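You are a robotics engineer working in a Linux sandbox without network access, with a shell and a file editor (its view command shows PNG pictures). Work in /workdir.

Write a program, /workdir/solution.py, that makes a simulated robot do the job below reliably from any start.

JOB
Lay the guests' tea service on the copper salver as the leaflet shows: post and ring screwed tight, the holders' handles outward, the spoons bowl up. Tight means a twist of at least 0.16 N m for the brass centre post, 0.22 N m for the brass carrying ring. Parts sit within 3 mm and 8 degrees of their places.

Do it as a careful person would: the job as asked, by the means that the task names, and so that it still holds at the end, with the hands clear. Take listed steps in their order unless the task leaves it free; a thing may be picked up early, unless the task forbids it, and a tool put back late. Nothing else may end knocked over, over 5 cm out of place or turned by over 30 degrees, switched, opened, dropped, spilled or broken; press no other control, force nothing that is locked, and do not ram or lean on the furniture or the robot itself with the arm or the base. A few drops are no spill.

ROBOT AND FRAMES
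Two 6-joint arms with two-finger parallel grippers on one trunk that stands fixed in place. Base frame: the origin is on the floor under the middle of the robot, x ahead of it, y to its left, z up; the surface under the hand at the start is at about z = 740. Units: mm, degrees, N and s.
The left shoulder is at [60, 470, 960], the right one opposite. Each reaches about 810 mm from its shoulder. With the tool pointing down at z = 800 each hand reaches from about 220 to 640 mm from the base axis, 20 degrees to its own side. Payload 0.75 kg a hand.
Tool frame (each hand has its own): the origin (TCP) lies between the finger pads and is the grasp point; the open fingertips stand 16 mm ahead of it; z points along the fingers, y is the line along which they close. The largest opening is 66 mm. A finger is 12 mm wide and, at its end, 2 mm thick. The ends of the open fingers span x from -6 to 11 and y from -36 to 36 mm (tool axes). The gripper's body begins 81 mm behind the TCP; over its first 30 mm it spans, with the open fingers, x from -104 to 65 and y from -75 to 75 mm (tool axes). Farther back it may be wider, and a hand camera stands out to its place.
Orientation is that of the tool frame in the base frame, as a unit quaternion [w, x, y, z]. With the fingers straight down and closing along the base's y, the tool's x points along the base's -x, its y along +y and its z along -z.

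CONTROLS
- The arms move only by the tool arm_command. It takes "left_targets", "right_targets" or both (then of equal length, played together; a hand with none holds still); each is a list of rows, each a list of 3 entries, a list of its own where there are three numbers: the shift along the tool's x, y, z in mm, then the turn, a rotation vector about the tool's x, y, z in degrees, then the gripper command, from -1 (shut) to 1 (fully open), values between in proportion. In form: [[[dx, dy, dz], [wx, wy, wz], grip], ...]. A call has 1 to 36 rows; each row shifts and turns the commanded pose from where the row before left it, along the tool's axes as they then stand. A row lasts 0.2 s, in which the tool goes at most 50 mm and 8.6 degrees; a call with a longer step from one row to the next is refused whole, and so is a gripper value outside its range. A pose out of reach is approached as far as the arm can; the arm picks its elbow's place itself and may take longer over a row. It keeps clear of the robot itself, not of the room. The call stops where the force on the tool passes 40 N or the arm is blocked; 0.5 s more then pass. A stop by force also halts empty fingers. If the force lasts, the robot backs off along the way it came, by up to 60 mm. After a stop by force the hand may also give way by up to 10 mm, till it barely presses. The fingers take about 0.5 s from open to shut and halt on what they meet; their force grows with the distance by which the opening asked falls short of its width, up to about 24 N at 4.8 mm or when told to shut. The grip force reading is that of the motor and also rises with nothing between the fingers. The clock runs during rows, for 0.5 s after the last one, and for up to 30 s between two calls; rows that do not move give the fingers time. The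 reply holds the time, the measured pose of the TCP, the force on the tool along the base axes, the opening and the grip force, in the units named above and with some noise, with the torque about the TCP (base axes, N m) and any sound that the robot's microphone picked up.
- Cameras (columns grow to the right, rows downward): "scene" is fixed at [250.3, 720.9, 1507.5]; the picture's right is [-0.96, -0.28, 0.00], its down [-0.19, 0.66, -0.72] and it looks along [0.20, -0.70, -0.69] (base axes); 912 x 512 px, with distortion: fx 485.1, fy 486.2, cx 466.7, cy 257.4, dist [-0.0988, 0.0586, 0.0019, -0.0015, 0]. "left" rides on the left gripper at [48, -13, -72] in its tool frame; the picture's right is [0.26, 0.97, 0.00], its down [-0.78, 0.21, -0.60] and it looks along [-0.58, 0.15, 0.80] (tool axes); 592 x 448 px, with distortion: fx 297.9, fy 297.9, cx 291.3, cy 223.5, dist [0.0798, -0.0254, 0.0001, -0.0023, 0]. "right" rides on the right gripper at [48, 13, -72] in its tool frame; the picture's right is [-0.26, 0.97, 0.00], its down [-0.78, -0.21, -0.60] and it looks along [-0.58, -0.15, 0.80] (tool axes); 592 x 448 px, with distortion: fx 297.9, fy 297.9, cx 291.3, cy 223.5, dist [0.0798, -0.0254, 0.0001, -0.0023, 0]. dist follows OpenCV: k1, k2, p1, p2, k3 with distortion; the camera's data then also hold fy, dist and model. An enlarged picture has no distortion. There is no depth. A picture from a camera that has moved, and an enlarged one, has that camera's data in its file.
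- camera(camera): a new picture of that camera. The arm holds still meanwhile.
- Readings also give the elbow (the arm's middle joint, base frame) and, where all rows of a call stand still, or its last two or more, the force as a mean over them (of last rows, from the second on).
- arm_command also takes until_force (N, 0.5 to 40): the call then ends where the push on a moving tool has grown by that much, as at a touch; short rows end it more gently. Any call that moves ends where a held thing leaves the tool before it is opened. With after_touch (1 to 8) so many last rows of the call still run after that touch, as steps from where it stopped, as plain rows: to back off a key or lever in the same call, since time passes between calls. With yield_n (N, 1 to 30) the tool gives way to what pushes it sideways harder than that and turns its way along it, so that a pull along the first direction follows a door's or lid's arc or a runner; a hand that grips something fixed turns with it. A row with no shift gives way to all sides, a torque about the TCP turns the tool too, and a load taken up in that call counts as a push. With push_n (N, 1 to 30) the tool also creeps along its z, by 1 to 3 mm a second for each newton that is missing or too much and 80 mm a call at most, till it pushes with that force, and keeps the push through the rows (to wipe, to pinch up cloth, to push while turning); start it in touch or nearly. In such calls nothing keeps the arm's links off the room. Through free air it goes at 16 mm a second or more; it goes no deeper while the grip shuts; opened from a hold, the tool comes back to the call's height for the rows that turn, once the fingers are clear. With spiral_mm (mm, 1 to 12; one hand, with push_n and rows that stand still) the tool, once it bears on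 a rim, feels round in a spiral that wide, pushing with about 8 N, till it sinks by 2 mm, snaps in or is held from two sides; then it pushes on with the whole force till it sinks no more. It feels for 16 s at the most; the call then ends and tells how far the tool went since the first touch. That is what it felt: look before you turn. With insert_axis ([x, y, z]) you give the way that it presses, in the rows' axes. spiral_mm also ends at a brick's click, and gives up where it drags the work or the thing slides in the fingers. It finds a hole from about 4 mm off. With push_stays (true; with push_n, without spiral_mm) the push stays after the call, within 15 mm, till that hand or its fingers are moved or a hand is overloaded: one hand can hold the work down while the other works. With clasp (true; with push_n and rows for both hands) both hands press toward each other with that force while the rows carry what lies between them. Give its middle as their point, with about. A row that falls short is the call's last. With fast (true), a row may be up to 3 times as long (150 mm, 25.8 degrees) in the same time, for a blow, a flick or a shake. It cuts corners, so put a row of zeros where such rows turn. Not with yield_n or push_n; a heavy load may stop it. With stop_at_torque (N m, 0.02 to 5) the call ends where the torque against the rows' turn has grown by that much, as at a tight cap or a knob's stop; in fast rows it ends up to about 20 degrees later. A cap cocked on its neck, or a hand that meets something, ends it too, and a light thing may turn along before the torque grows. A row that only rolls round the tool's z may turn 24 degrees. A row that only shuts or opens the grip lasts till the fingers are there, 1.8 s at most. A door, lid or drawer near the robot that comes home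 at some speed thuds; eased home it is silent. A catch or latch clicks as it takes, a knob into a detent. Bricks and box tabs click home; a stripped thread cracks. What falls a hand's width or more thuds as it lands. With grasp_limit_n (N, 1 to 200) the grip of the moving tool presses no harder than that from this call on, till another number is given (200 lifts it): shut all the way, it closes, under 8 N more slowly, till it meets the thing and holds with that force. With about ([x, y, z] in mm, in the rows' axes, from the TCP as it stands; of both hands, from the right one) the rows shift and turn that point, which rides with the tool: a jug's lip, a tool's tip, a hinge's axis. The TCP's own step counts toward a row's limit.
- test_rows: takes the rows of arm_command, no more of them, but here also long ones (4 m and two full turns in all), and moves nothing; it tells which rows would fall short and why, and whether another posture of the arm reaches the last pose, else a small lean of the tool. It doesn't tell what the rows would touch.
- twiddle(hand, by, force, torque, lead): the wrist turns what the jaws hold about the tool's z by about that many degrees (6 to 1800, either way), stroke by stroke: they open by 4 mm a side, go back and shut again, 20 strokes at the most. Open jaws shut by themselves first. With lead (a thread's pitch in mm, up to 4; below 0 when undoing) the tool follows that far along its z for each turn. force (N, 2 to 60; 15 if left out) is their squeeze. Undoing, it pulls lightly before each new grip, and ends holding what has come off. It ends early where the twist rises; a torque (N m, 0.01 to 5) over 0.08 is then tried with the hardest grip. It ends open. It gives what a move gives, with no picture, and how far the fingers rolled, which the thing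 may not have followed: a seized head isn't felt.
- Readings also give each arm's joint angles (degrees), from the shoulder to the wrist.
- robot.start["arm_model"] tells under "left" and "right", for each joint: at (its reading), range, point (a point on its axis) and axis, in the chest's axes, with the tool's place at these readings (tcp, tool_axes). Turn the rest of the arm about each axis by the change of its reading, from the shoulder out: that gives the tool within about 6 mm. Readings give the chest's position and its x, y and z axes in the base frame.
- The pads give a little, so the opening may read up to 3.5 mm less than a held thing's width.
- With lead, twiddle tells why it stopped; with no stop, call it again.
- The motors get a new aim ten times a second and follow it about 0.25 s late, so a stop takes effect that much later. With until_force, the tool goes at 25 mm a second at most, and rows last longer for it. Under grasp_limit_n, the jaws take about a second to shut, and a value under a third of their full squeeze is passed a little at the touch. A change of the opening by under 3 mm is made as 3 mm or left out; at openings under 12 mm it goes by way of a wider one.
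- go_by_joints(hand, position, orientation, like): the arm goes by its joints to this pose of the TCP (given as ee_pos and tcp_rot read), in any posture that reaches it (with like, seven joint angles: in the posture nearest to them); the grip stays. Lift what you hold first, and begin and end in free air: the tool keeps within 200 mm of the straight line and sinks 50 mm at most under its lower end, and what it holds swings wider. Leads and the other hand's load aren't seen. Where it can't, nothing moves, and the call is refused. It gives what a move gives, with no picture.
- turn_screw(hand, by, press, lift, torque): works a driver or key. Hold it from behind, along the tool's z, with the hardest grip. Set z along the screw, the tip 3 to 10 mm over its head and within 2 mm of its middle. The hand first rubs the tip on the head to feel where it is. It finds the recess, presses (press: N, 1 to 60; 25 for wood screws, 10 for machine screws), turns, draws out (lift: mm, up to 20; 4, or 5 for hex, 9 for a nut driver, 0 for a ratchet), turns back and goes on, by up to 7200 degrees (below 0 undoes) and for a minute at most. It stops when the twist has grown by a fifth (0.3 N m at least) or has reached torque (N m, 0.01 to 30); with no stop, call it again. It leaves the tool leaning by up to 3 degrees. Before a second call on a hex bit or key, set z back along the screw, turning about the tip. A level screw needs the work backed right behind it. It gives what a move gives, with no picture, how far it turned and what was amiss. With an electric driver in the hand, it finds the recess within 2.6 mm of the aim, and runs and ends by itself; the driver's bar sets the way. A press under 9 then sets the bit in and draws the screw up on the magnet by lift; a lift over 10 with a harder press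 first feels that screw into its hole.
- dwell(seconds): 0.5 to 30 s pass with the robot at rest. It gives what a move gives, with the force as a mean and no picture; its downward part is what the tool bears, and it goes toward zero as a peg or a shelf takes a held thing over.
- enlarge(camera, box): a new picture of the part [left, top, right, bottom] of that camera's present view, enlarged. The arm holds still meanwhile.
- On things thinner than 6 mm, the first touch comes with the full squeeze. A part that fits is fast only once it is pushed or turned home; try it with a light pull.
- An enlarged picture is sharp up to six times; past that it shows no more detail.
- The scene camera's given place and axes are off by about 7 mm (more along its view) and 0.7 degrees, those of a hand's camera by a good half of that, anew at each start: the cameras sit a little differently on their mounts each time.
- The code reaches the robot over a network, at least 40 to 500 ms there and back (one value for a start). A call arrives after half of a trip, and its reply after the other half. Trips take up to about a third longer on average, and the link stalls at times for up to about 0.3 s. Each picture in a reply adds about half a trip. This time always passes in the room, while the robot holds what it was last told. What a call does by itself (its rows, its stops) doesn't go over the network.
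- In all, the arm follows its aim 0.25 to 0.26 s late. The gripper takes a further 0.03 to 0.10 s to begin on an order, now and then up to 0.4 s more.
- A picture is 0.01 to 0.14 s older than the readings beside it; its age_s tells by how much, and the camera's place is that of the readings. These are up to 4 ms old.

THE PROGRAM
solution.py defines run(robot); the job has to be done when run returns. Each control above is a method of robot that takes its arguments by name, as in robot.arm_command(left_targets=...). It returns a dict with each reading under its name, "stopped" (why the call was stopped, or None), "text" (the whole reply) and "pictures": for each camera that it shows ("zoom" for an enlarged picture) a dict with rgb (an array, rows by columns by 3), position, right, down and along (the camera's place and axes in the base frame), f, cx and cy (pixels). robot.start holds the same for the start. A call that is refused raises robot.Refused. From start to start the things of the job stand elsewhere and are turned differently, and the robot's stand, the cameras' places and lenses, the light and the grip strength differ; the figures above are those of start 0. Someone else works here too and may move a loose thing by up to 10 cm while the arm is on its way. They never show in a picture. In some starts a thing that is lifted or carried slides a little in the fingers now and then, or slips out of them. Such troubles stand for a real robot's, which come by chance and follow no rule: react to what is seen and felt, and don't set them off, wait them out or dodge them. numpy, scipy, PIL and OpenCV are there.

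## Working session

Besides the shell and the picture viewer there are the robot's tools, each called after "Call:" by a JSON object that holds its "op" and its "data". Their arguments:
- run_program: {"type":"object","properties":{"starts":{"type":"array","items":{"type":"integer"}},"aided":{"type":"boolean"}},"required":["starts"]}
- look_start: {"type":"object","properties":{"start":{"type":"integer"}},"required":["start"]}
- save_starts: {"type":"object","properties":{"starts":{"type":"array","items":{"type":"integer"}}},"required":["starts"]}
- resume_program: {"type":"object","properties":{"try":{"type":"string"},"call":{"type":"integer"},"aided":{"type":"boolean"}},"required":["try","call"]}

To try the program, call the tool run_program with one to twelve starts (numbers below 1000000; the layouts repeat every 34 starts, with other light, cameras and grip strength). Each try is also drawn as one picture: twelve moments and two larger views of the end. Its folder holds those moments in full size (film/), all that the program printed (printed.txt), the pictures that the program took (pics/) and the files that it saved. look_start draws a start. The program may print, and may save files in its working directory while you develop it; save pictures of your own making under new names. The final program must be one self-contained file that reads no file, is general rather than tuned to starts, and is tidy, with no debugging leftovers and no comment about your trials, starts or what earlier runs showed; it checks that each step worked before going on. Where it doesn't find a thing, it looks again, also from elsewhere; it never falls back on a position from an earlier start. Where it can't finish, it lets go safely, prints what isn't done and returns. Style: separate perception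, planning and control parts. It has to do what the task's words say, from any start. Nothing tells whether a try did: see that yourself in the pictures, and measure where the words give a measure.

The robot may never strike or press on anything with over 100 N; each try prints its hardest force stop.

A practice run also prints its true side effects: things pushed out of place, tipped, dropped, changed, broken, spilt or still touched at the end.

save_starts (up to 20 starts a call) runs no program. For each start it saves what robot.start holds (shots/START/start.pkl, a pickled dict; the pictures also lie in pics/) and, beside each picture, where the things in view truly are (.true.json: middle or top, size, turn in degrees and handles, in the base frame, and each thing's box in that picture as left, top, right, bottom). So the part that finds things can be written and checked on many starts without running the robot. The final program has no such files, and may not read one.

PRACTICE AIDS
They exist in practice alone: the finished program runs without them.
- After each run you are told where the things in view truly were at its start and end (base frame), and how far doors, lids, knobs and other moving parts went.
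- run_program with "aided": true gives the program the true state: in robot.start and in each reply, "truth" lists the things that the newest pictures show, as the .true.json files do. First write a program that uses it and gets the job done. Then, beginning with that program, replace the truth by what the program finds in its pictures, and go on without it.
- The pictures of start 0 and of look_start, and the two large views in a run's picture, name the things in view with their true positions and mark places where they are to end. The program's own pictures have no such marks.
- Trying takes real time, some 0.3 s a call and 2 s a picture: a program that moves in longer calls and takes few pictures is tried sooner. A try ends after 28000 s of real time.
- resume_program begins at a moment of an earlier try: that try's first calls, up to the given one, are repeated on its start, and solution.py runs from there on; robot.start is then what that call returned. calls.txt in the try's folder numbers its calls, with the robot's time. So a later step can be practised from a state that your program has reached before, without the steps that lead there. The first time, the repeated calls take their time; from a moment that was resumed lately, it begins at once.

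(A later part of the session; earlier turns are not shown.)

```bash
cd /workdir && cat src/a_geometry.py src/b_models.py
```

```text
"""Lays the tea service on the copper salver, in the order of the leaflet.

The parts of the program: geometry, the models of the things, perception (edge fitting in the hand cameras, which
also calibrates the arms), planning (grasps, set-downs and paths), control (the soft arms) and the job itself.
Lengths are in mm and angles in radians; a pose is a 4 x 4 matrix in the robot's base frame.
"""
import itertools

import cv2
import numpy as np
from scipy import ndimage
from scipy.spatial import ConvexHull
from scipy.spatial.transform import Rotation

# ======================================================================================================================
# Geometry
# ======================================================================================================================

DEG = np.pi / 180
X, Y, Z = 0, 1, 2
UP = np.array([0.0, 0.0, 1.0])


def turn(axis, angle):
    """Pose(s) turned about one of the coordinate axes."""
    angle = np.asarray(angle, float)
    i, j = (axis + 1) % 3, (axis + 2) % 3
    pose = np.zeros(angle.shape + (4, 4))
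    pose[..., axis, axis] = pose[..., 3, 3] = 1
    pose[..., i, i] = pose[..., j, j] = np.cos(angle)
    pose[..., j, i] = np.sin(angle)
    pose[..., i, j] = -np.sin(angle)
    return pose


def shift(x=0.0, y=0.0, z=0.0):
    """Pose(s) shifted along the coordinate axes."""
    offset = np.stack(np.broadcast_arrays(x, y, z), -1)
    pose = np.tile(np.eye(4), offset.shape[:-1] + (1, 1))
    pose[..., :3, 3] = offset
    return pose


def to_pose(step):
    """Pose(s) from a shift and a rotation vector, six numbers each."""
    step = np.asarray(step, float)
    pose = shift(step[..., 0], step[..., 1], step[..., 2])
    pose[..., :3, :3] = Rotation.from_rotvec(step[..., 3:].reshape(-1, 3)).as_matrix().reshape(step.shape[:-1] + (3, 3))
    return pose


def to_step(pose):
    """The inverse of to_pose."""
    spin = Rotation.from_matrix(pose[..., :3, :3].reshape(-1, 3, 3)).as_rotvec().reshape(pose.shape[:-2] + (3,))
    return np.concatenate([pose[..., :3, 3], spin], -1)


def inverse(pose):
    back = np.zeros_like(pose)
    back[..., :3, :3] = np.swapaxes(pose[..., :3, :3], -1, -2)
    back[..., :3, 3:] = -back[..., :3, :3] @ pose[..., :3, 3:]
    back[..., 3, 3] = 1
    return back


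def carry(pose, points):
    """One point, or rows of points, moved by the pose(s)."""
    points = np.asarray(points)
    if points.ndim == 1:
        return pose[..., :3, :3] @ points + pose[..., :3, 3]
    return points @ np.swapaxes(pose[..., :3, :3], -1, -2) + pose[..., None, :3, 3]


def turned_about(point, spin):
    """The motion(s) that turn by a rotation vector about a point."""
    motion = to_pose(np.concatenate([np.zeros_like(spin), spin], -1))
    motion[..., :3, 3] = point - (motion[..., :3, :3] @ np.asarray(point, float)[..., None])[..., 0]
    return motion


def norm(vectors):
    return np.sqrt(np.sum(np.square(vectors), -1))


def unit(vectors):
    return vectors / (norm(vectors)[..., None] + 1e-12)


def wrap(angle, period=2 * np.pi):
    return (angle + period / 2) % period - period / 2


def tilt_of(pose):
    return np.arccos(np.clip(pose[..., 2, 2], -1, 1))


def yaw_of(pose):
    return np.arctan2(pose[..., 1, 0], pose[..., 0, 0])


def grid(*ranges):
    """All combinations of the values, as one flat array for each range."""
    return [axis.ravel() for axis in np.meshgrid(*ranges, indexing="ij")]


def circle(count):
    return np.arange(count) * 2 * np.pi / count


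# The arm: waist, shoulder, elbow, forearm roll, wrist pitch, wrist roll.
SIDE = {"left": 1, "right": -1}
SHOULDER = {hand: np.array([60.0, 470.0 * side, 960.0]) for hand, side in SIDE.items()}
ELBOW_OFFSET, UPPER_ARM, FOREARM, HAND_LENGTH = 59.55, 300.0, 300.0, 199.7
UPPER_SPAN, UPPER_CRANK = np.hypot(ELBOW_OFFSET, UPPER_ARM), np.arctan2(ELBOW_OFFSET, UPPER_ARM)
FULL_OPENING, FINGERTIP = 66.0, 16.0
CAMERA_MOUNT = {
    "left": shift(48.3, -12.8, -72.05) @ turn(Z, -104.86 * DEG) @ turn(X, 36.61 * DEG) @ turn(Z, np.pi),
    "right": shift(48.3, 12.8, -72.67) @ turn(Z, -75.14 * DEG) @ turn(X, 36.61 * DEG) @ turn(Z, np.pi),
}


def joint_frames(hand, q):
    """The frames of the six joints and that of the tool."""
    waist = shift(*SHOULDER[hand]) @ turn(Z, q[..., 0])
    shoulder = waist @ turn(Y, q[..., 1])
    elbow = shoulder @ shift(ELBOW_OFFSET, 0, UPPER_ARM) @ turn(Y, q[..., 2])
    forearm = elbow @ shift(z=FOREARM) @ turn(Z, q[..., 3])
    wrist = forearm @ turn(Y, q[..., 4])
    roll = wrist @ turn(Z, q[..., 5])
    return waist, shoulder, elbow, forearm, wrist, roll, roll @ shift(z=HAND_LENGTH)


def tool_pose(hand, q):
    return joint_frames(hand, q)[-1]


def joint_axes(frames):
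    """A point on each joint's axis, and the direction of that axis."""
    points = np.stack([frame[..., :3, 3] for frame in frames[:6]], -2)
    return points, np.stack([frame[..., :3, axis] for frame, axis in zip(frames, (Z, Y, Y, Z, Y, Z))], -2)


def jacobian(hand, q, point):
    """How a point that rides with the tool shifts, and how the tool turns, for each joint's motion."""
    points, axes = joint_axes(joint_frames(hand, q))
    return np.vstack([np.cross(axes, point - points).T, axes.T])


def weight_torques(hand, q):
    """The torque (N m) that the arm's own weight puts on each joint."""
    frames = joint_frames(hand, q)
    points, axes = joint_axes(frames)
    loads = ((0.8, points[..., 1:3, :].mean(-2), 2), (0.8, points[..., 2:4, :].mean(-2), 3),
             (0.9, carry(frames[-1], [-12.0, 0.0, -110.0]), 6))
    torques = np.zeros(q.shape)
    for mass, centre, joints in loads:
        levers = np.cross(centre[..., None, :] - points, -9.81e-3 * mass * UP)
        torques[..., :joints] += np.sum(levers * axes, -1)[..., :joints]
    return torques


def wrist_of(pose):
    return pose[..., :3, 3] - HAND_LENGTH * pose[..., :3, 2]


def joints_for(hand, pose):
    """The joint angles for the tool pose(s), elbow up; NaN where the arm is too short."""
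    reach = wrist_of(pose) - SHOULDER[hand]
    cosine = (np.sum(reach ** 2, -1) - UPPER_SPAN ** 2 - FOREARM ** 2) / (2 * UPPER_SPAN * FOREARM)
    bend = np.arccos(np.where(np.abs(cosine) < 1, cosine, np.nan))
    waist = np.arctan2(reach[..., 1], reach[..., 0])
    shoulder = (np.arctan2(norm(reach[..., :2]), reach[..., 2]) - UPPER_CRANK
                - np.arctan2(FOREARM * np.sin(bend), UPPER_SPAN + FOREARM * cosine))
    return with_wrist(waist, shoulder, bend + UPPER_CRANK, pose)


def with_wrist(waist, shoulder, elbow, pose):
    """All six joint angles, the last three chosen to give the tool the pose's orientation."""
    rest = turn(Y, -shoulder - elbow) @ turn(Z, -waist) @ pose
    return np.stack(np.broadcast_arrays(waist, shoulder, elbow, np.arctan2(rest[..., 1, 2], rest[..., 0, 2]),
                                        tilt_of(rest), np.arctan2(rest[..., 2, 1], -rest[..., 2, 0])), -1)


# ======================================================================================================================
# Models of the things and of the gripper
# ======================================================================================================================

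TABLE_Z, MAT_Z = 740.0, 752.0
MAT_EXTENT = np.array([[-149.0, -359.0], [168.4, 357.4]])      # in the mat's frame, whose origin is under the salver
SALVER_RADIUS, SALVER_FLOOR = 126.0, 4.0
EDGE_SPACING = 1.5


class Piece:
    """A turned piece: its profile (radius, height) runs from below, round the outside, to the top."""

    def __init__(self, profile, place=np.eye(4), solid=True, clarity=1.0, crease=25 * DEG):
        self.profile, self.place = np.array(profile, float), place
        self.solid, self.clarity, self.crease = solid, clarity, crease
        self.steps = np.diff(self.profile, axis=0)
        self.normals = unit(np.column_stack([self.steps[:, 1], -self.steps[:, 0]]))

    def rims(self):
        """Samples of its circular edges: point, tangent, the normals of both faces, whether sharp, clarity."""
        linear, rows = self.place[:3, :3], []
        for (radius, height), below, above in zip(self.profile[1:-1], self.normals[:-1], self.normals[1:]):
            angle = circle(max(10, int(2 * np.pi * radius * norm(linear[:, 0]) / EDGE_SPACING)))
            out = np.column_stack([np.cos(angle), np.sin(angle), 0 * angle])
            faces = [(out * across + UP * along) @ np.linalg.inv(linear) for across, along in (below, above)]
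            sharp = np.full(len(angle), below @ above < np.cos(self.crease))
            rows.append(np.column_stack([carry(self.place, out * radius + UP * height), np.cross(UP, out) @ linear.T,
                                         *faces, sharp, np.full(len(angle), self.clarity)]))
        return rows

    def flanks(self):
        """Samples along its sides, whose outline depends on the view: radius, height, direction, side, clarity."""
        rows = []
        for start, step in zip(self.profile, self.steps):
            count = int(round(norm(step) / EDGE_SPACING)) if abs(step[1]) > 0.01 else 0
            rows += [(*(start + step * (i + 0.5) / count), *step, side, self.clarity)
                     for i in range(count) for side in (-1, 1)]
        return np.array(rows).reshape(-1, 6)

    def skin(self, spacing):
        points = []
        for start, step in zip(self.profile, self.steps):
            for radius, height in np.linspace(start, start + step, int(norm(step) / spacing) + 1, endpoint=False):
                angle = circle(int(2 * np.pi * radius / spacing) + 2)
                points.append(np.column_stack([radius * np.cos(angle), radius * np.sin(angle), height + 0 * angle]))
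        return carry(self.place, np.vstack(points + [[[0, 0, self.profile[-1, 1]]]]))


def rod(start, end, radius):
    """A round bar in the x-z plane."""
    dx, dz = np.subtract(end, start)
    return Piece([(radius, 0), (radius, np.hypot(dx, dz))], shift(start[0], 0, start[1]) @ turn(Y, np.arctan2(dx, dz)))


def line(start, end, faces=(UP, UP), sharp=True, spacing=EDGE_SPACING):
    """Samples of a straight edge, in the form of Piece.rims."""
    start, end = np.array(start, float), np.array(end, float)
    points = np.linspace(start, end, max(2, int(norm(end - start) / spacing)))
    return np.column_stack([points, np.tile([*unit(end - start), *faces[0], *faces[1], sharp, 1], (len(points), 1))])


class Shape:
    """The edges that a rigid thing shows to a camera, and what it hides from it."""

    def __init__(self, pieces=(), lines=()):
        self.pieces = list(pieces)
        self.rims = np.vstack([rows for piece in self.pieces for rows in piece.rims()] + list(lines))
        self.places = np.array([piece.place for piece in self.pieces]).reshape(-1, 4, 4)
        self.backs = np.linalg.inv(self.places)
        flanks = [np.insert(piece.flanks(), 0, i, 1) for i, piece in enumerate(self.pieces)]
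        self.flanks = np.vstack(flanks + [np.zeros((0, 7))])
        self.cones = np.array([(i, *(start - 0.15 * normal), *step) for i, piece in enumerate(self.pieces) if piece.solid
                               for start, step, normal in zip(piece.profile, piece.steps, piece.normals)]).reshape(-1, 5)
        self.centre = (self.rims[:, :3].min(0) + self.rims[:, :3].max(0)) / 2
        self.radius = norm(self.rims[:, :3] - self.centre).max() + 1

    def edges(self, eye, spacing):
        """The edge samples that are seen from the eye, about `spacing` apart: points, tangents, clarity."""
        rims, flanks = (rows[(np.arange(len(rows)) * 0.618034) % 1 < EDGE_SPACING / spacing]
                        for rows in (self.rims, self.flanks))
        first, second = (np.sum(rims[:, i:i + 3] * (eye - rims[:, :3]), 1) > 0 for i in (6, 9))
        rims = rims[(first != second) | (first & (rims[:, 12] > 0))]
        index = flanks[:, 0].astype(int)
        radius, height, widening, rise, side, clarity = flanks[:, 1:].T
        local = carry(self.backs, eye)[index]
        cosine = (radius + widening / rise * (local[:, 2] - height)) / (norm(local[:, :2]) + 1e-9)
        angle = np.arctan2(local[:, 1], local[:, 0]) + side * np.arccos(np.clip(cosine, -1, 1))
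        points, tangents = (np.einsum("nij,nj->ni", self.places[index, :3, :3],
                                      np.column_stack([r * np.cos(angle), r * np.sin(angle), z]))
                            for r, z in ((radius, height), (widening, rise)))
        outline = np.column_stack([points + self.places[index, :3, 3], tangents, clarity])[np.abs(cosine) < 1]
        samples = np.vstack([rims[:, [0, 1, 2, 3, 4, 5, 13]], outline])
        return samples[~self.hides(samples[:, :3], eye)]

    def hides(self, points, eye):
        """Whether the thing stands between the eye and each of the points."""
        rays = points - eye
        nearest = np.clip(rays @ (self.centre - eye) / np.sum(rays ** 2, 1), 0, 1)
        hidden = norm(eye + nearest[:, None] * rays - self.centre) < self.radius
        if not hidden.any():
            return hidden
        index = self.cones[:, 0].astype(int)
        radius, height, widening, rise = self.cones[:, 1:].T
        rise = np.where(np.abs(rise) < 1e-3, 1e-3, rise)
        ex, ey, ez = carry(self.backs, eye)[index].T
        dx, dy, dz = (rays[hidden] @ self.backs[index, axis, :3].T for axis in (X, Y, Z))
        at_eye, growth = radius + widening / rise * (ez - height), widening / rise * dz
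        a, b = dx * dx + dy * dy - growth ** 2 + 1e-12, dx * ex + dy * ey - at_eye * growth
        square = b * b - a * (ex * ex + ey * ey - at_eye ** 2)
        root, end, hit = np.sqrt(np.maximum(square, 0)), 1 - 0.8 / norm(rays[hidden])[:, None], False
        for along in ((-b - root) / a, (-b + root) / a):
            level = (ez + along * dz - height) / rise
            hit = hit | ((square > 0) & (level >= 0) & (level <= 1) & (along > 0) & (along < end)).any(1)
        hidden[hidden] = hit
        return hidden


class Field:
    """The distance to a body, kept on a grid."""

    def __init__(self, low, high, step, filled):
        self.low, self.step = np.array(low, np.float32), step
        axes = [np.arange(a, b + step, step) for a, b in zip(low, high)]
        self.size = np.array([len(axis) for axis in axes])
        cells = filled(np.column_stack(grid(*axes)).astype(np.float32)).reshape(self.size)
        self.values = (ndimage.distance_transform_edt(~cells) * step).astype(np.float32).ravel()

    def cells(self, points):
        index = np.clip(((points - self.low) / self.step + 0.5).astype(np.int32), 0, (self.size - 1).astype(np.int32))
        return (index[..., 0] * self.size[1] + index[..., 1]) * self.size[2] + index[..., 2]

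    def __call__(self, points):
        return self.values[self.cells(points)]


class Blocks:
    """A body made of convex blocks, each given by its corners."""

    def __init__(self, blocks):
        self.corners = np.vstack(blocks).astype(float)
        self.faces = [np.unique(ConvexHull(block).equations.round(4), axis=0).astype(np.float32) for block in blocks]

    def contains(self, points, margin=0.0):
        return np.any([(points @ faces[:, :3].T + faces[:, 3]).max(1) < margin for faces in self.faces], 0)

    def hides(self, points, eye, margin):
        hidden = np.zeros(len(points), bool)
        for faces in self.faces:
            rate = (points - eye) @ faces[:, :3].T
            crossing = (margin - faces[:, :3] @ eye - faces[:, 3]) / np.where(rate == 0, 1e-9, rate)
            enters, leaves = np.where(rate < 0, crossing, 0).max(1), np.where(rate >= 0, crossing, 1).min(1)
            hidden |= np.maximum(enters, 0) < np.minimum(leaves, 1)
        return hidden

    def field(self, step, border):
        return Field(self.corners.min(0) - border, self.corners.max(0) + border, step,
                     lambda points: self.contains(points, 0.4 * step))


def box(xs, ys, zs):
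    return np.column_stack(grid(xs, ys, zs))


# The finger on the +y side, with y counted from half the opening. Sections: z, then the ranges of x and y.
FINGER_SECTIONS = [box(xs, ys, [z]) for z, xs, ys in (
    (16, (-1.6, 8.5), (0.3, 2.3)), (-20, (-14.2, 16), (3.9, 17.3)), (-37, (-21, 20), (5.4, 24)),
    (-45, (-28, 28), (6, 26)), (-55, (-29, 29), (7, 26)), (-60, (-21, 21), (7, 26)), (-75, (-20, 20), (7, 26)))]
FINGER = Blocks([np.vstack(FINGER_SECTIONS[a:b]) for a, b in ((0, 3), (2, 6), (5, 7))])
FINGER_OUTLINE = [(16, 17.33, -20), (8.46, 2.28, 16), (8.46, 0.57, 16), (-1.54, 0.57, 16), (-20.9, 5.82, -40)]
GRIPPER_BODY = {hand: Blocks([
    box((-19, 19), (-76, 76), (-98, -73)), box((-30, 30), (-76, 76), (-102, -94)),
    box((18, 64), (-2 * side, -24 * side), (-96, -70)), box((-38, 15), (-22, 22), (-135, -86)),
    box((-115, -38), (-26, 26), (-140, -96)),
    np.vstack([box((-42, 42), (-20, 20), (-225, -133)), box((-20, 20), (-42, 42), (-225, -133))])])
    for hand, side in SIDE.items()}


def on_finger(points, opening):
    """Points of the tool frame, in the frame of the finger on their side."""
    folded = points.copy()
    folded[..., 1] = np.abs(folded[..., 1]) - opening / 2
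    return folded


def fingers_hide(points, eye, opening, margin):
    return np.any([FINGER.hides(points * flip - [0, opening / 2, 0], eye * flip - [0, opening / 2, 0], margin)
                   for flip in np.array([[1, 1, 1], [1, -1, 1]])], 0)


def fingers_shape(opening):
    outlines = [np.add(FINGER_OUTLINE, [0, opening / 2, 0]) * [1, side, 1] for side in (1, -1)]
    return Shape(lines=[line(a, b, (-UP, -UP)) for outline in outlines for a, b in zip(outline, outline[1:])])


class Site:
    """A place to pinch a thing: the point between the pads, the width, and the ways that the fingers may close.

    `headings` are the directions of the closing line about the thing's axis (None for any). `depth` tells how far the
    fingertips pass the point. `hold` is the cost of an insecure grip; `swivel` that of each radian the tool leans.
    """

    def __init__(self, point, width, headings=None, depth=11.0, hold=0.0, swivel=0.5):
        self.point, self.width, self.depth, self.hold, self.swivel = np.array(point, float), width, depth, hold, swivel
        self.headings = circle(24) if headings is None else np.array(headings, float)


class Kind:
    """A kind of part. `rests` are its leans when it lies loose, and `period` the turn that maps it onto itself."""

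    def __init__(self, name, count, pieces, sites, rests, period=0.0, lines=(), bulk=None):
        self.name, self.count, self.sites, self.rests, self.period = name, count, sites, rests, period
        self.shape = Shape(pieces, lines)
        self.skin = np.vstack([piece.skin(4.5) for piece in bulk or pieces])
        hull = ConvexHull(self.skin)
        self.hull, self.faces = self.skin[hull.vertices], hull.equations[::4]
        self.height = self.skin[:, 2].max()
        self.templates = {}


def make_mat():
    (x0, y0), (x1, y1) = MAT_EXTENT
    corners, lines = np.array([(x0, y0, 0), (x1, y0, 0), (x1, y1, 0), (x0, y1, 0), (x0, y0, 0)]), []
    for a, b in zip(corners, corners[1:]):
        out, down = unit(np.cross(b - a, UP)), (TABLE_Z - MAT_Z) * UP
        lines += [line(a, b, (UP, out), False), line(a + down, b + down, (-UP, out), False)]
    return Shape([Piece([(0, 0), (11, 0), (11, 32), (4.6, 32), (4.6, 2)], place) for place in STANDS], lines)


def make_salver():
    pieces = [Piece([(0, 0), (120, 0), (126, 13.6), (123, 13.6), (118, 4), (0, 4)]),
              Piece([(17, 4), (16, 4), (14, 12), (4, 12), (4, 21), (3, 22), (0, 22)])]
    pieces += [Piece([(25, 0), (24, 0), (24, 7), (22, 7), (21, 0)], seat) for seat in SEATS]
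    return Shape(pieces + [Piece([(8.5, 0), (7.5, 0), (7.5, 40), (6.2, 40), (5.2, 20)], tube) for tube in TUBES])


def make_holder():
    body = [(0, 0), (20, 0), (20, 10), (28, 10), (28, 42)]
    bends = [(28, 17), (44, 17.8), (48.3, 22), (48.3, 35), (44.3, 40), (28, 39.8)]
    handle = [rod(a, b, 2.4) for a, b in zip(bends, bends[1:])]
    walls = [Site([26.7 * np.cos(a), 26.7 * np.sin(a), 35], 2.6, [a, a + np.pi], 6, 1.5, 1.0) for a in circle(24)[2:-1]]
    return Kind("holder", 4, [Piece(body + [(26.3, 42), (25.4, 40.7), (25.4, 12.5), (0, 12.5)])] + handle,
                [Site((0, 0, 31), 56), Site((0, 0, 35), 56, depth=6, hold=0.4)] + walls, (0, 90, 180), 2 * np.pi,
                bulk=[Piece(body + [(25.4, 42)])] + handle)


def make_glass():
    body = [(0, 0), (17.5, 0), (22.4, 6), (24.4, 17), (20.5, 45.5), (21, 55.5), (24.8, 71.6), (28.5, 86)]
    band = Piece([(27.0, 81.6), (27.4, 81.5), (28.5, 86), (28.1, 86.1), (27.0, 81.6), (27.4, 81.5)], crease=np.pi)
    return Kind("glass", 4, [Piece(body, solid=False, clarity=0.35, crease=np.pi), band],
                [Site((0, 0, 82), 57, depth=12, swivel=1.5), Site((0, 0, 50), 41.5, depth=9, hold=0.7, swivel=0.2)],
                (0, 86, 180), bulk=[Piece(body + [(27, 86)])])


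def make_lid():
    profile = [(0, 0), (24, 0), (24, 5.9), (29, 5.9), (29, 7.4), (22, 14.2), (13, 18.6), (3.5, 21), (6.4, 24.9),
               (6.4, 32.9), (2.2, 37), (0, 37)]
    return Kind("lid", 4, [Piece(profile)], [Site((0, 0, 29), 12.8, depth=6),
                                             Site((0, 0, 6.6), 58, depth=4, hold=1.5)], (0, 131))


def make_post():
    profile = [(0, 0), (13.5, 0), (12.6, 12), (8, 12), (6, 18), (6, 66), (14, 66), (14, 82), (4, 82), (4, 123), (3, 124),
               (0, 124)]
    return Kind("post", 1, [Piece(profile)], [Site((0, 0, 74), 28)], (0, 90))


def make_ring():
    angle = np.arange(14) * np.pi / 6
    hoop = Piece(np.column_stack([16.8 + 3.3 * np.cos(angle), 3.3 * np.sin(angle)]), shift(z=33) @ turn(X, np.pi / 2),
                 crease=np.pi)
    sites = [Site((0, 0, 33), 40.2, (0, np.pi), depth, hold) for depth, hold in ((12, 0), (22, 0.2), (4, 0.6))]
    return Kind("ring", 1, [Piece([(0, 0), (11, 0), (9, 12), (4.8, 16), (0, 16)]), hoop], sites, (0, 99), np.pi)


def make_dish():
    outside, tube = [(0, 0), (26, 0), (33.7, 6.6), (38, 22)], [(9, 2), (9, 34), (4.6, 34), (4.6, 1)]
    return Kind("dish", 1, [Piece(outside + [(36.9, 22), (32.7, 7.5), (25.2, 2)] + tube)],
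                [Site((0, 0, 27), 18, depth=8)], (0, 158))


def make_spoon():
    angle = np.linspace(-np.pi / 2, np.pi / 2, 11)
    bowl = Piece(np.column_stack([9.5 * np.cos(angle), 90 + 15 * np.sin(angle)]), np.diag([1, 0.25, 1, 1]), crease=np.pi)
    stem = [(3.6, 0), (4, 28), (2.3, 76)]
    lines = [line((sx * r0, sy * 1.25, z0), (sx * r1, sy * 1.25, z1), ((sx, 0, 0), (0, sy, 0)), False)
             for (r0, z0), (r1, z1) in zip(stem, stem[1:]) for sx in (1, -1) for sy in (1, -1)]
    flat, edge = (np.pi / 2, -np.pi / 2), (0, np.pi)
    return Kind("spoon", 4, [bowl], [Site((0, 0, 90), 4.8, flat, 12), Site((0, 0, 90), 19, edge, 12, 1.0)], (0, 90), np.pi,
                lines, [bowl, Piece(stem, np.diag([1, 0.3, 1, 1]))])


STANDS = shift(144.6, -135.0 - 42.0 * np.arange(4))
SEATS = turn(Z, circle(4)) @ shift(80, 0, SALVER_FLOOR)
TUBES = turn(Z, circle(4) + np.pi / 4) @ shift(94, 0, SALVER_FLOOR) @ turn(Z, np.pi / 2)
MAT, SALVER = make_mat(), make_salver()
POST, DISH, RING, HOLDER = make_post(), make_dish(), make_ring(), make_holder()
GLASS, LID, SPOON = make_glass(), make_lid(), make_spoon()
KINDS = (POST, DISH, RING, HOLDER, GLASS, LID, SPOON)
HANDLE_EDGES = np.array([(x, y, 40, 1, 0, 0, 1) for x in np.arange(30, 48) for y in (-2.4, 2.4)])
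```

```bash
cd /workdir && cat src/c_perception.py
```

```text
# ======================================================================================================================
# Perception
# ======================================================================================================================

RANDOM = np.random.default_rng(0)
DIRECTIONS = 8          # edge directions that the response maps tell apart
TEMPLATE_SIZE = 64


class View:
    """One undistorted picture of a hand's camera. `mount` and `camera` are filled in by the calibration."""

    def __init__(self, hand, picture, joints, opening):
        self.hand, self.joints, self.opening = hand, joints, opening
        self.focal, self.centre = float(picture["f"]), np.array([picture["cx"], picture["cy"]], np.float32)
        self.size = np.array(picture["rgb"].shape[1::-1])
        image = cv2.GaussianBlur(picture["rgb"].astype(np.float32), (0, 0), 0.6)
        red, green, blue = cv2.split(image)
        total = red + green + blue + 40
        self.features = cv2.merge([np.sqrt(total / 3 - 5) * 0.094, (blue - red) / total * 1.5, (green - red) / total * 2.5])
        self.mount = self.camera = self.maps = None

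    @property
    def tool(self):
        return self.camera @ inverse(self.mount)

    def project(self, points):
        return self.focal * points[..., :2] / np.maximum(points[..., 2:], 1) + self.centre

    def sees(self, points):
        """Whether points of the camera's frame are in the picture and not behind a finger."""
        pixels = self.project(points)
        seen = (points[:, 2] > 20) & np.all((pixels > 5) & (pixels < self.size - 6), 1)
        seen[seen] = ~fingers_hide(carry(self.mount, points[seen]), self.mount[:3, 3], self.opening, 0.9)
        return seen

    def visible_edges(self, shape, pose, others=(), pixels_apart=4.0):
        """The edge samples in view of a shape at a pose in the camera's frame, behind others (shape, pose)."""
        eye = inverse(pose)[:3, 3]
        samples = shape.edges(eye, pixels_apart * norm(eye - shape.centre) / self.focal)
        samples = samples[self.sees(carry(pose, samples[:, :3]))]
        for other, other_pose in others:
            back = inverse(other_pose)
            samples = samples[~other.hides(carry(back @ pose, samples[:, :3]), back[:3, 3])]
        return samples

    def nearest_edges(self, pixels, along, spread):
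        """For each pixel, how far across its direction the most likely edge lies, and how clear that edge is."""
        across = np.column_stack([along[:, 1], -along[:, 0]])
        reach = np.ceil(2.5 * spread) + 2
        offsets = np.arange(-reach, reach + 0.1, 0.5)
        taps = (pixels[:, None, None] + offsets[:, None, None] * across[:, None, None]
                + np.array([-1.5, 0, 1.5])[:, None] * along[:, None, None]).reshape(len(pixels), -1, 2)
        profile = cv2.remap(self.features, taps.astype(np.float32), None, cv2.INTER_LINEAR,
                            borderMode=cv2.BORDER_REPLICATE).reshape(len(pixels), -1, 3, 3).mean(2)
        slope, offsets = norm(profile[:, 2:] - profile[:, :-2]), offsets[2:-2]
        before, here, after = slope[:, :-2], slope[:, 1:-1], slope[:, 2:]
        merit = ((here >= after) & (here > before)) * here / (here + 0.06) * np.exp(-0.5 * (offsets / spread) ** 2)
        best = np.arange(len(pixels)), merit.argmax(1)
        before, here, after = before[best], here[best], after[best]
        distance = offsets[best[1]] + 0.25 * (before - after) / np.minimum(before - 2 * here + after, -1e-9)
        found = merit[best] > 0
        return np.where(found, distance, 0), found * here ** 2 / (here ** 2 + 0.04 ** 2)

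    def misfit(self, samples, pose, spread):
        """Each sample's distance to its edge in the picture, the edge's clarity and the distance's rate of change."""
        points, tangents = carry(pose, samples[:, :3]), samples[:, 3:6] @ pose[:3, :3].T
        slant = points[:, :2] / points[:, 2:]
        along = unit(tangents[:, :2] - slant * tangents[:, 2:])
        distance, clarity = self.nearest_edges(self.project(points), along, spread)
        rate = np.column_stack([along[:, 1], -along[:, 0], along[:, 0] * slant[:, 1] - along[:, 1] * slant[:, 0]])
        rate = (rate * self.focal / points[:, 2:]) @ pose[:3, :3]
        return distance, clarity, np.hstack([rate, np.cross(samples[:, :3], rate)])

    def response_maps(self):
        """For each direction, how much more than by chance an edge runs near each pixel; zero on the fingers."""
        if self.maps is None:
            gx, gy = (cv2.Sobel(self.features, cv2.CV_32F, dx, 1 - dx) / 8 for dx in (1, 0))
            xx, yy, xy = (cv2.GaussianBlur(product.sum(2), (0, 0), 0.9) for product in (gx * gx, gy * gy, gx * gy))
            power, angle = np.hypot(xx - yy, 2 * xy), np.arctan2(2 * xy, xx - yy)
            strength = power / (power + 0.015 ** 2) * power / (xx + yy + 1e-9)
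            maps = np.array([cv2.GaussianBlur(cv2.dilate(strength * np.maximum(-np.cos(angle - double), 0) ** 2,
                                                         np.ones((3, 3))), (0, 0), 1.3) for double in circle(DIRECTIONS)])
            maps -= 0.15 + 0.6 * cv2.blur(maps.mean(0), (15, 15))
            columns, rows = np.meshgrid(*(np.linspace(0, size - 1, size // 6) for size in self.size))
            rays = np.column_stack([(np.column_stack([columns.ravel(), rows.ravel()]) - self.centre) / self.focal,
                                    np.ones(rows.size)])
            clear = self.sees(300 * rays).reshape(rows.shape) if self.mount is not None else np.ones(rows.shape)
            self.maps = maps * (cv2.resize(clear.astype(np.float32), tuple(self.size.tolist())) > 0.9)
            self.maps[:, [0, -1]] = self.maps[:, :, [0, -1]] = 0
        return self.maps

    def response(self, samples, poses):
        """The mean response of edge samples (one set, or a set for each pose) at poses in the camera's frame."""
        samples, poses = samples.astype(np.float32, copy=False), poses.astype(np.float32)
        points = poses[:, :3, :3] @ np.swapaxes(samples[..., :3], -1, -2) + poses[:, :3, 3:]
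        tangents = poses[:, :3, :3] @ np.swapaxes(samples[..., 3:6], -1, -2)
        depth = np.maximum(points[:, 2], 1)
        x, y = points[:, 0] / depth, points[:, 1] / depth
        angle = np.arctan2(tangents[:, 1] - y * tangents[:, 2], tangents[:, 0] - x * tangents[:, 2])
        width, height = self.size.tolist()
        index = ((angle * (DIRECTIONS / np.pi) + (DIRECTIONS + 0.5)).astype(np.int32) % DIRECTIONS * height
                 + np.clip(y * self.focal + (self.centre[1] + 0.5), 0, height - 1).astype(np.int32)) * width
        index += np.clip(x * self.focal + (self.centre[0] + 0.5), 0, width - 1).astype(np.int32)
        return np.sum(self.response_maps().ravel()[index] * samples[..., 6], 1) / samples[..., 6].sum(-1)


def fit(edges_at, poses_of, start, mean, information, spreads):
    """Gauss-Newton on the distances between modelled and pictured edges, with a normal prior on the parameters.

    poses_of(parameters) lists poses in a camera's frame; edges_at(poses) lists the view and the edge samples of each.
    Returns the parameters, their information matrix, and for each pose the weights of matched and of visible samples.
    """
    state, nudges = start.copy(), np.vstack([np.zeros(len(start)), 1e-5 * np.eye(len(start))])
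    for spread in spreads:
        terms = edges_at(poses_of(state))
        for _ in range(2):
            total, pull, matches = information.copy(), information @ (mean - state), []
            for (view, samples), poses in zip(terms, poses_of(state + nudges)):
                if len(samples) < 4:
                    matches.append((0.0, 0.0))
                    continue
                distance, clarity, rate = view.misfit(samples, poses[0], spread)
                weight = samples[:, 6] * clarity / (1 + (distance / (0.8 * spread)) ** 2) ** 2
                weight *= min(1, 130 / (weight.sum() + 1e-9)) / spread ** 2
                rate = rate @ to_step(inverse(poses[0]) @ poses[1:]).T / 1e-5
                total += rate.T @ (rate * weight[:, None])
                pull += rate.T @ (weight * distance)
                matches.append((samples[:, 6] @ (clarity * (np.abs(distance) < 1)), samples[:, 6].sum()))
            state = state + np.linalg.solve(total, pull)
    return state, total, np.array(matches)


def support(matches):
    """The share of the visible edge samples that lie on edges of the pictures; low where few are visible."""
    matched, visible = np.reshape(matches, (-1, 2)).sum(0)
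    return matched / (visible + 4)


def explore(score, mean, spread, count, keep):
    """A random search about the mean, which then narrows; returns the best few parameter sets."""
    trials = mean + np.vstack([np.zeros(len(mean)), RANDOM.normal(size=(count, len(mean))) @ spread.T])
    best = trials[np.argsort(-np.concatenate([score(part) for part in np.array_split(trials, count // 5000 + 1)]))[:16]]
    for scale in (0.3, 0.15, 0.07, 0.03):
        trials = best[:, None] + scale * RANDOM.normal(size=(len(best), 40, len(mean))) @ spread.T
        trials[:, 0] = best
        scores = score(trials.reshape(-1, len(mean))).reshape(len(best), -1)
        best = trials[np.arange(len(best)), scores.argmax(1)]
    return best[np.argsort(-scores.max(1))[:keep]]


def thinned(samples, count):
    return samples[np.linspace(0, len(samples) - 1, count).astype(int)]


class Calibration:
    """A Kalman filter over both arms' joint offsets, give and camera mounts, and the places of mat and salver."""

    ARM = {"left": 0, "right": 16}
    ARM_SPREAD = np.r_[np.array([1.5, 1, 1.5, 3, 1.5, 3.5]) * DEG, np.array([0.15, 0.3, 0.7, 0.7]) * DEG,
                       4, 4, 4, np.full(3, 0.5 * DEG)]
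    VIEW_SPREAD = np.r_[0.7, 0.7, 0.7, np.full(3, 0.13 * DEG)]      # what is left unexplained in a single view

    def __init__(self):
        self.state = np.r_[np.zeros(32), 460, 120, 0, 0, 0, 0]
        self.covariance = np.diag(np.r_[self.ARM_SPREAD, self.ARM_SPREAD, 70, 80, 3 * DEG, 0.5, 0.5, 0.3 * DEG] ** 2)

    def joint_errors(self, hand, joints, state=None):
        """By how much the true joint angles exceed the readings."""
        own = (self.state if state is None else state)[..., self.ARM[hand]:]
        errors = own[..., :6] + 0 * joints
        errors[..., 1:5] += own[..., 6:10] * weight_torques(hand, joints)[..., 1:5]
        return errors

    def mount(self, hand, state=None):
        return CAMERA_MOUNT[hand] @ to_pose((self.state if state is None else state)[..., self.ARM[hand]:][..., 10:16])

    def mat(self, state=None):
        state = self.state if state is None else state
        return shift(state[..., 32], state[..., 33], MAT_Z) @ turn(Z, state[..., 34])

    def salver(self, state=None):
        state = self.state if state is None else state
        return self.mat(state) @ shift(state[..., 35], state[..., 36]) @ turn(Z, state[..., 37])

    def camera(self, view, state):
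        tool = tool_pose(view.hand, view.joints + self.joint_errors(view.hand, view.joints, state))
        return tool @ self.mount(view.hand, state) @ to_pose(state[..., 38:])

    def loosen_salver(self, distance):
        self.covariance[35:, 35:] += np.diag([distance, distance, distance / 60]) ** 2

    def fit_mount(self, view):
        """Finds where the camera sits on the hand, from the outline of the open, empty fingers."""
        outline = thinned(fingers_shape(view.opening).rims[:, [0, 1, 2, 3, 4, 5, 13]], 130)

        def poses_of(state):
            return [inverse(self.mount(view.hand, state))]

        start, = explore(lambda states: view.response(outline, poses_of(states)[0]), self.state,
                         1.2 * np.linalg.cholesky(self.covariance), 4000, 1)
        state, information, matches = fit(lambda poses: [(view, outline)], poses_of, start, self.state,
                                          np.linalg.inv(self.covariance), (3, 2, 1, 1))
        view.maps = None
        if support(matches) > 0.6:
            self.state, self.covariance = state, np.linalg.inv(information)
        return support(matches) > 0.6

    def locate(self, view, things, held=None):
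        """Finds the view's camera from the salver and the mat, and learns from it. Returns whether they were seen."""
        mean = np.r_[self.state, np.zeros(6)]
        covariance = np.diag(np.r_[np.zeros(38), self.VIEW_SPREAD ** 2])
        covariance[:38, :38] = self.covariance
        view.mount, view.camera = self.mount(view.hand), self.camera(view, mean)

        def poses_of(state):
            back = inverse(self.camera(view, state))
            return [back @ self.salver(state), back @ self.mat(state)]

        def edges_at(poses):
            others = [(thing.kind.shape, poses[1] @ inverse(self.mat()) @ thing.pose) for thing in things]
            others += [(held[0].shape, inverse(view.mount) @ held[1])] if held else []
            return [(view, view.visible_edges(SALVER, poses[0], others, 7)),
                    (view, view.visible_edges(MAT, poses[1], others + [(SALVER, poses[0])], 7))]

        spread = np.linalg.cholesky(covariance)
        guesses = poses_of(mean + RANDOM.normal(size=(60, 44)) @ spread.T)[0]
        ahead = carry(inverse(poses_of(mean)[0]), [0, 0, 200.0])
        doubt = norm(view.project(carry(guesses, ahead)).std(0))
        starts = [mean]
        if doubt > 4:
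            eye = inverse(poses_of(mean)[0])[:3, 3]
            outlines = [thinned(shape.edges(eye, 4), count) for shape, count in ((SALVER, 70), (MAT, 60))]
            starts = explore(lambda states: sum(map(view.response, outlines, poses_of(states))), mean, 1.2 * spread,
                             int(np.clip(10 * doubt ** 2, 2000, 40000)), 3)
        spreads = (4, 3, 2, 1.4, 1) if doubt > 4 else (3, 1.7, 1)
        state, information, matches = max((fit(edges_at, poses_of, start, mean, np.linalg.inv(covariance), spreads)
                                           for start in starts), key=lambda result: support(result[2]))
        if support(matches) < 0.42 or matches[:, 0].sum() < (100 if doubt > 4 else 10):
            return False
        self.state, self.covariance = state[:38], np.linalg.inv(information)[:38, :38]
        view.mount, view.camera = self.mount(view.hand), self.camera(view, state)
        return True


class Thing:
    """A part that has been found. `place` names where on the salver it sits, once it does."""

    def __init__(self, kind, pose):
        self.kind, self.pose, self.place = kind, pose, None

    @property
    def middle(self):
        return carry(self.pose, self.kind.shape.centre)


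class World:
    """What is known of the table."""

    def __init__(self):
        self.calibration, self.things = Calibration(), []

    def of_kind(self, kind):
        return [thing for thing in self.things if thing.kind is kind]

    def others(self, thing):
        return [other for other in self.things if other is not thing]

    def beyond_mat(self, points):
        """How far points lie outside the mat along its x and y; negative inside."""
        local = carry(inverse(self.calibration.mat()), points)[..., :2]
        return np.maximum(MAT_EXTENT[0] - local, local - MAT_EXTENT[1])

    def level(self, points):
        """The height of the table, the mat or the salver's floor under the points."""
        on_salver = norm(points[..., :2] - self.calibration.salver()[:2, 3]) < SALVER_RADIUS
        return np.where(self.beyond_mat(points).max(-1) < 0, MAT_Z + SALVER_FLOOR * on_salver, TABLE_Z)

    def occluders(self, view, thing=None):
        back = inverse(view.camera)
        return ([(other.kind.shape, back @ other.pose) for other in self.others(thing)]
                + [(SALVER, back @ self.calibration.salver()), (MAT, back @ self.calibration.mat())])


def fit_thing(world, views, kind, pose, spread, thing=None, search=0, axes=np.eye(4)):
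    """Fits a thing's pose to the views. `spread` is the doubt about its shift and turn, along the given axes.

    With `search`, so many random poses are tried first. Returns the pose and the matches.
    """
    frame = axes.copy()
    frame[:3, 3] = carry(pose, kind.shape.centre)
    backs, others = [inverse(view.camera) for view in views], [world.occluders(view, thing) for view in views]

    def moved(state):
        return frame @ to_pose(state) @ (inverse(frame) @ pose)

    def poses_of(state):
        return [back @ moved(state) for back in backs]

    def edges_at(poses):
        return [(view, view.visible_edges(kind.shape, seen, hiding)) for view, seen, hiding in zip(views, poses, others)]

    zero, spread = np.zeros(6), np.array(spread, float)
    starts = [zero]
    if search:
        outlines = [thinned(kind.shape.edges(inverse(seen)[:3, 3], 2), TEMPLATE_SIZE) for seen in poses_of(zero)]
        starts += list(explore(lambda states: sum(map(View.response, views, outlines, poses_of(states))), zero,
                               np.diag(spread), search, 2))
    state, _, matches = max((fit(edges_at, poses_of, start, zero, np.diag(spread ** -2), (3, 2, 1.3, 1))
                             for start in starts),
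                            key=lambda result: support(result[2]) - 0.004 * np.sum((result[0] / spread) ** 2))
    return moved(state), matches


def templates(kind, eyes):
    """Sets of edge samples of the kind for viewpoints in its own frame, from a table by direction."""
    towards = unit(eyes - kind.shape.centre)
    keys = (np.round(np.arccos(np.clip(towards[:, 2], -1, 1)) / (10 * DEG)).astype(int) * 24
            + np.round(np.arctan2(towards[:, 1], towards[:, 0]) / (15 * DEG)).astype(int) % 24)
    present, index = np.unique(keys, return_inverse=True)
    for key in set(present.tolist()) - set(kind.templates):
        eye = carry(turn(Z, key % 24 * 15 * DEG) @ turn(Y, key // 24 * 10 * DEG), 300 * UP) + kind.shape.centre
        samples = kind.shape.edges(eye, EDGE_SPACING)
        share = np.cumsum(samples[:, 6]) / samples[:, 6].sum()
        kind.templates[key] = samples[np.searchsorted(share, (np.arange(TEMPLATE_SIZE) + 0.5) / TEMPLATE_SIZE)]
        kind.templates[key][:, 6] = 1
    return np.array([kind.templates[key] for key in present.tolist()], np.float32), index


def evidence(views, kind, poses, stride=1):
    """How well the views bear out the kind at each of the poses, from every stride-th sample of its templates."""
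    total, middles = np.zeros(len(poses)), carry(poses, kind.shape.centre)
    for view in views:
        back = inverse(view.camera)
        ahead = carry(back, middles)
        pixels = view.project(ahead)
        chosen = np.flatnonzero((ahead[:, 2] > 40) & (norm(ahead) < 480) & np.all((pixels > 0) & (pixels < view.size), 1))
        for part in np.array_split(chosen, len(chosen) // 8000 + 1) if len(chosen) else ():
            eyes = np.einsum("nji,nj->ni", poses[part, :3, :3], view.camera[:3, 3] - poses[part, :3, 3])
            table, index = templates(kind, eyes)
            total[part] += view.response(table[:, ::stride][index], back @ poses[part]) * np.minimum(1, 300 / norm(ahead[part]))
    return total


def rest_turns(kind, lean):
    """The orientations in which a thing of the kind may rest with that lean."""
    if lean % 180 == 0:
        return turn(Z, circle(12)[:6] if kind.period == np.pi else np.zeros(1)) @ turn(X, lean * DEG)
    spins = (np.pi / 2 + np.array([-0.9, 0.9]) * np.pi / 2) if kind is HOLDER else np.zeros(1)
    heading, spin = grid(circle(30), spins)
    return turn(Z, heading) @ turn(X, lean * DEG) @ turn(Z, spin)


def stood(kind, turns, spots, levels):
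    """Poses with the given orientations, their middles over the spots and their lowest points at the levels."""
    middle, lowest = carry(turns, kind.shape.centre), carry(turns, kind.hull)[..., 2].min(-1)
    return shift(spots[:, 0, None] - middle[:, 0], spots[:, 1, None] - middle[:, 1], levels[:, None] - lowest) @ turns


def rest_poses(world, kind, lean, spots):
    """The poses in which a loose thing may rest over the spots, also propped on the mat's edge."""
    turns = rest_turns(kind, lean)
    poses = [stood(kind, turns, spots, world.level(spots))]
    beyond, mat = world.beyond_mat(spots), world.calibration.mat()
    outward = np.sign(carry(inverse(mat), spots)[:, :2])
    for axis, side, prop in itertools.product((X, Y), (-1, 1), (12 * DEG, 24 * DEG)):
        near = spots[(np.abs(beyond[:, axis] - 12) < 22) & (beyond[:, 1 - axis] < 15) & (outward[:, axis] == side)]
        tipped = turned_about(np.zeros(3), np.cross(UP, mat[:3, axis] * side) * prop) @ turns
        poses.append(stood(kind, tipped, near, np.full(len(near), TABLE_Z)))
    return np.concatenate([group.reshape(-1, 4, 4) for group in poses])


def settled(world, kind, pose):
    """The pose set exactly into a rest on flat ground if it is close to one, else None."""
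    lean = min(kind.rests, key=lambda rest: abs(rest * DEG - tilt_of(pose))) * DEG
    middle = carry(pose, kind.shape.centre)
    rest = turned_about(middle, unit(np.cross(UP, pose[:3, 2])) * (lean - tilt_of(pose))) @ pose
    points = carry(rest, kind.hull)
    gaps = points[:, 2] - world.level(points)
    flat = np.ptp(world.level(np.vstack([points[gaps < gaps.min() + 0.5].mean(0), middle]))) == 0
    return shift(z=-gaps.min()) @ rest if flat and abs(lean - tilt_of(pose)) < 5 * DEG and abs(gaps.min()) < 4 else None


LOOSE_SPREAD = (4, 4, 3, 6 * DEG, 6 * DEG, 12 * DEG)
RESTING_SPREAD = (4, 4, 0.8, 1 * DEG, 1 * DEG, 12 * DEG)
FOUND = 0.5             # the least support with which a thing counts as seen


def refine(world, views, kind, pose, thing=None, search=300):
    """Fits a loose thing near the pose, as resting flat if the views allow it. Returns the pose and its matches."""
    views = [view for view in views if norm(view.camera[:3, 3] - pose[:3, 3]) < 520
             and view.sees(carry(inverse(view.camera) @ pose, kind.skin[::10])).mean() > 0.15]
    if not views:
        return pose, np.zeros((1, 2))
    if kind is HOLDER and tilt_of(pose) < 40 * DEG and search:
        spun = pose @ turn(Z, circle(72))
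        pose = spun[sum(view.response(HANDLE_EDGES, inverse(view.camera) @ spun) for view in views).argmax()]
    pose, matches = fit_thing(world, views, kind, pose, LOOSE_SPREAD, thing, search)
    rest = settled(world, kind, pose)
    if rest is not None:
        rest, rest_matches = fit_thing(world, views, kind, rest, RESTING_SPREAD, thing)
        if support(rest_matches) > support(matches) - 0.06:
            return rest, rest_matches
    return pose, matches


def overlaps(kind, pose, thing):
    """Whether a thing of the kind at the pose would take up another one's room."""
    inner = kind.shape.centre + 0.7 * (kind.skin[::4] - kind.shape.centre)
    points = carry(inverse(thing.pose) @ pose, inner)
    return np.mean(np.all(points @ thing.kind.faces[:, :3].T + thing.kind.faces[:, 3] < 0, 1)) > 0.12


def busy_spots(world, views, low, high, step=4.0):
    """The spots of a region of the mat's frame that no view shows to be bare and that some view shows at all."""
    x, y = grid(np.arange(low[0], high[0], step), np.arange(low[1], high[1], step))
    spots = carry(world.calibration.mat(), np.column_stack([x, y, np.full(len(x), 8.0)]))
    bare, shown = np.zeros(len(spots), bool), np.zeros(len(spots), bool)
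    for view in views:
        maps, ahead = view.response_maps(), carry(inverse(view.camera), spots)
        to_edge = cv2.distanceTransform(((maps.max(0) < 0.3) & (maps[0] != 0)).astype(np.uint8), cv2.DIST_L2, 3)
        column, row = np.clip(view.project(ahead), 0, view.size - 1).astype(int).T
        seen = (maps[0, row, column] != 0) & (ahead[:, 2] > 40) & (norm(ahead) < 480)
        bare |= seen & (to_edge[row, column] * ahead[:, 2] / view.focal > 30)
        shown |= seen
    return spots[shown & ~bare]


def detect(world, views, kind, lean, spots):
    """Adds to the world the things of the kind with that lean which the views show, while some are missing."""
    for thing in world.things:
        if thing.place is None and thing.kind is not SPOON:
            spots = spots[norm(spots[:, :2] - thing.middle[:2]) > 0.75 * thing.kind.hull[:, 1].max() + 4]
    if not len(spots) or len(world.of_kind(kind)) >= kind.count:
        return
    poses = rest_poses(world, kind, lean, spots)
    poses = poses[np.argsort(-evidence(views, kind, poses, 6))[:max(3000, len(poses) // 40)]]
    scores = evidence(views, kind, poses)
    candidates = []
    for _ in range(kind.count - len(world.of_kind(kind)) + 3):
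        if not len(poses) or scores.max() < 0.15:
            break
        pose = poses[scores.argmax()]
        apart = norm(carry(poses, kind.shape.centre) - carry(pose, kind.shape.centre)) > 14
        poses, scores = poses[apart], scores[apart]
        candidates.append(refine(world, views, kind, pose))
    for pose, matches in sorted(candidates, key=lambda candidate: -support(candidate[1])):
        if (support(matches) > FOUND and matches[:, 0].sum() > 25 and len(world.of_kind(kind)) < kind.count
                and not any(overlaps(kind, pose, thing) for thing in world.things)):
            world.things.append(Thing(kind, pose))


def fit_spoon(world, views, socket, thing=None):
    """Fits a spoon that stands in a stand or a tube, however it is turned. Returns the pose and its matches."""
    lean, heading, spin = grid(np.array([0, 4 * DEG]), circle(6), circle(24)[:12])
    poses = socket @ turn(Z, heading) @ turn(X, lean) @ turn(Z, spin - heading)
    return fit_thing(world, views, SPOON, poses[evidence(views, SPOON, poses).argmax()],
                     (2, 2, 1, 2.5 * DEG, 2.5 * DEG, 10 * DEG), thing, 300)
```

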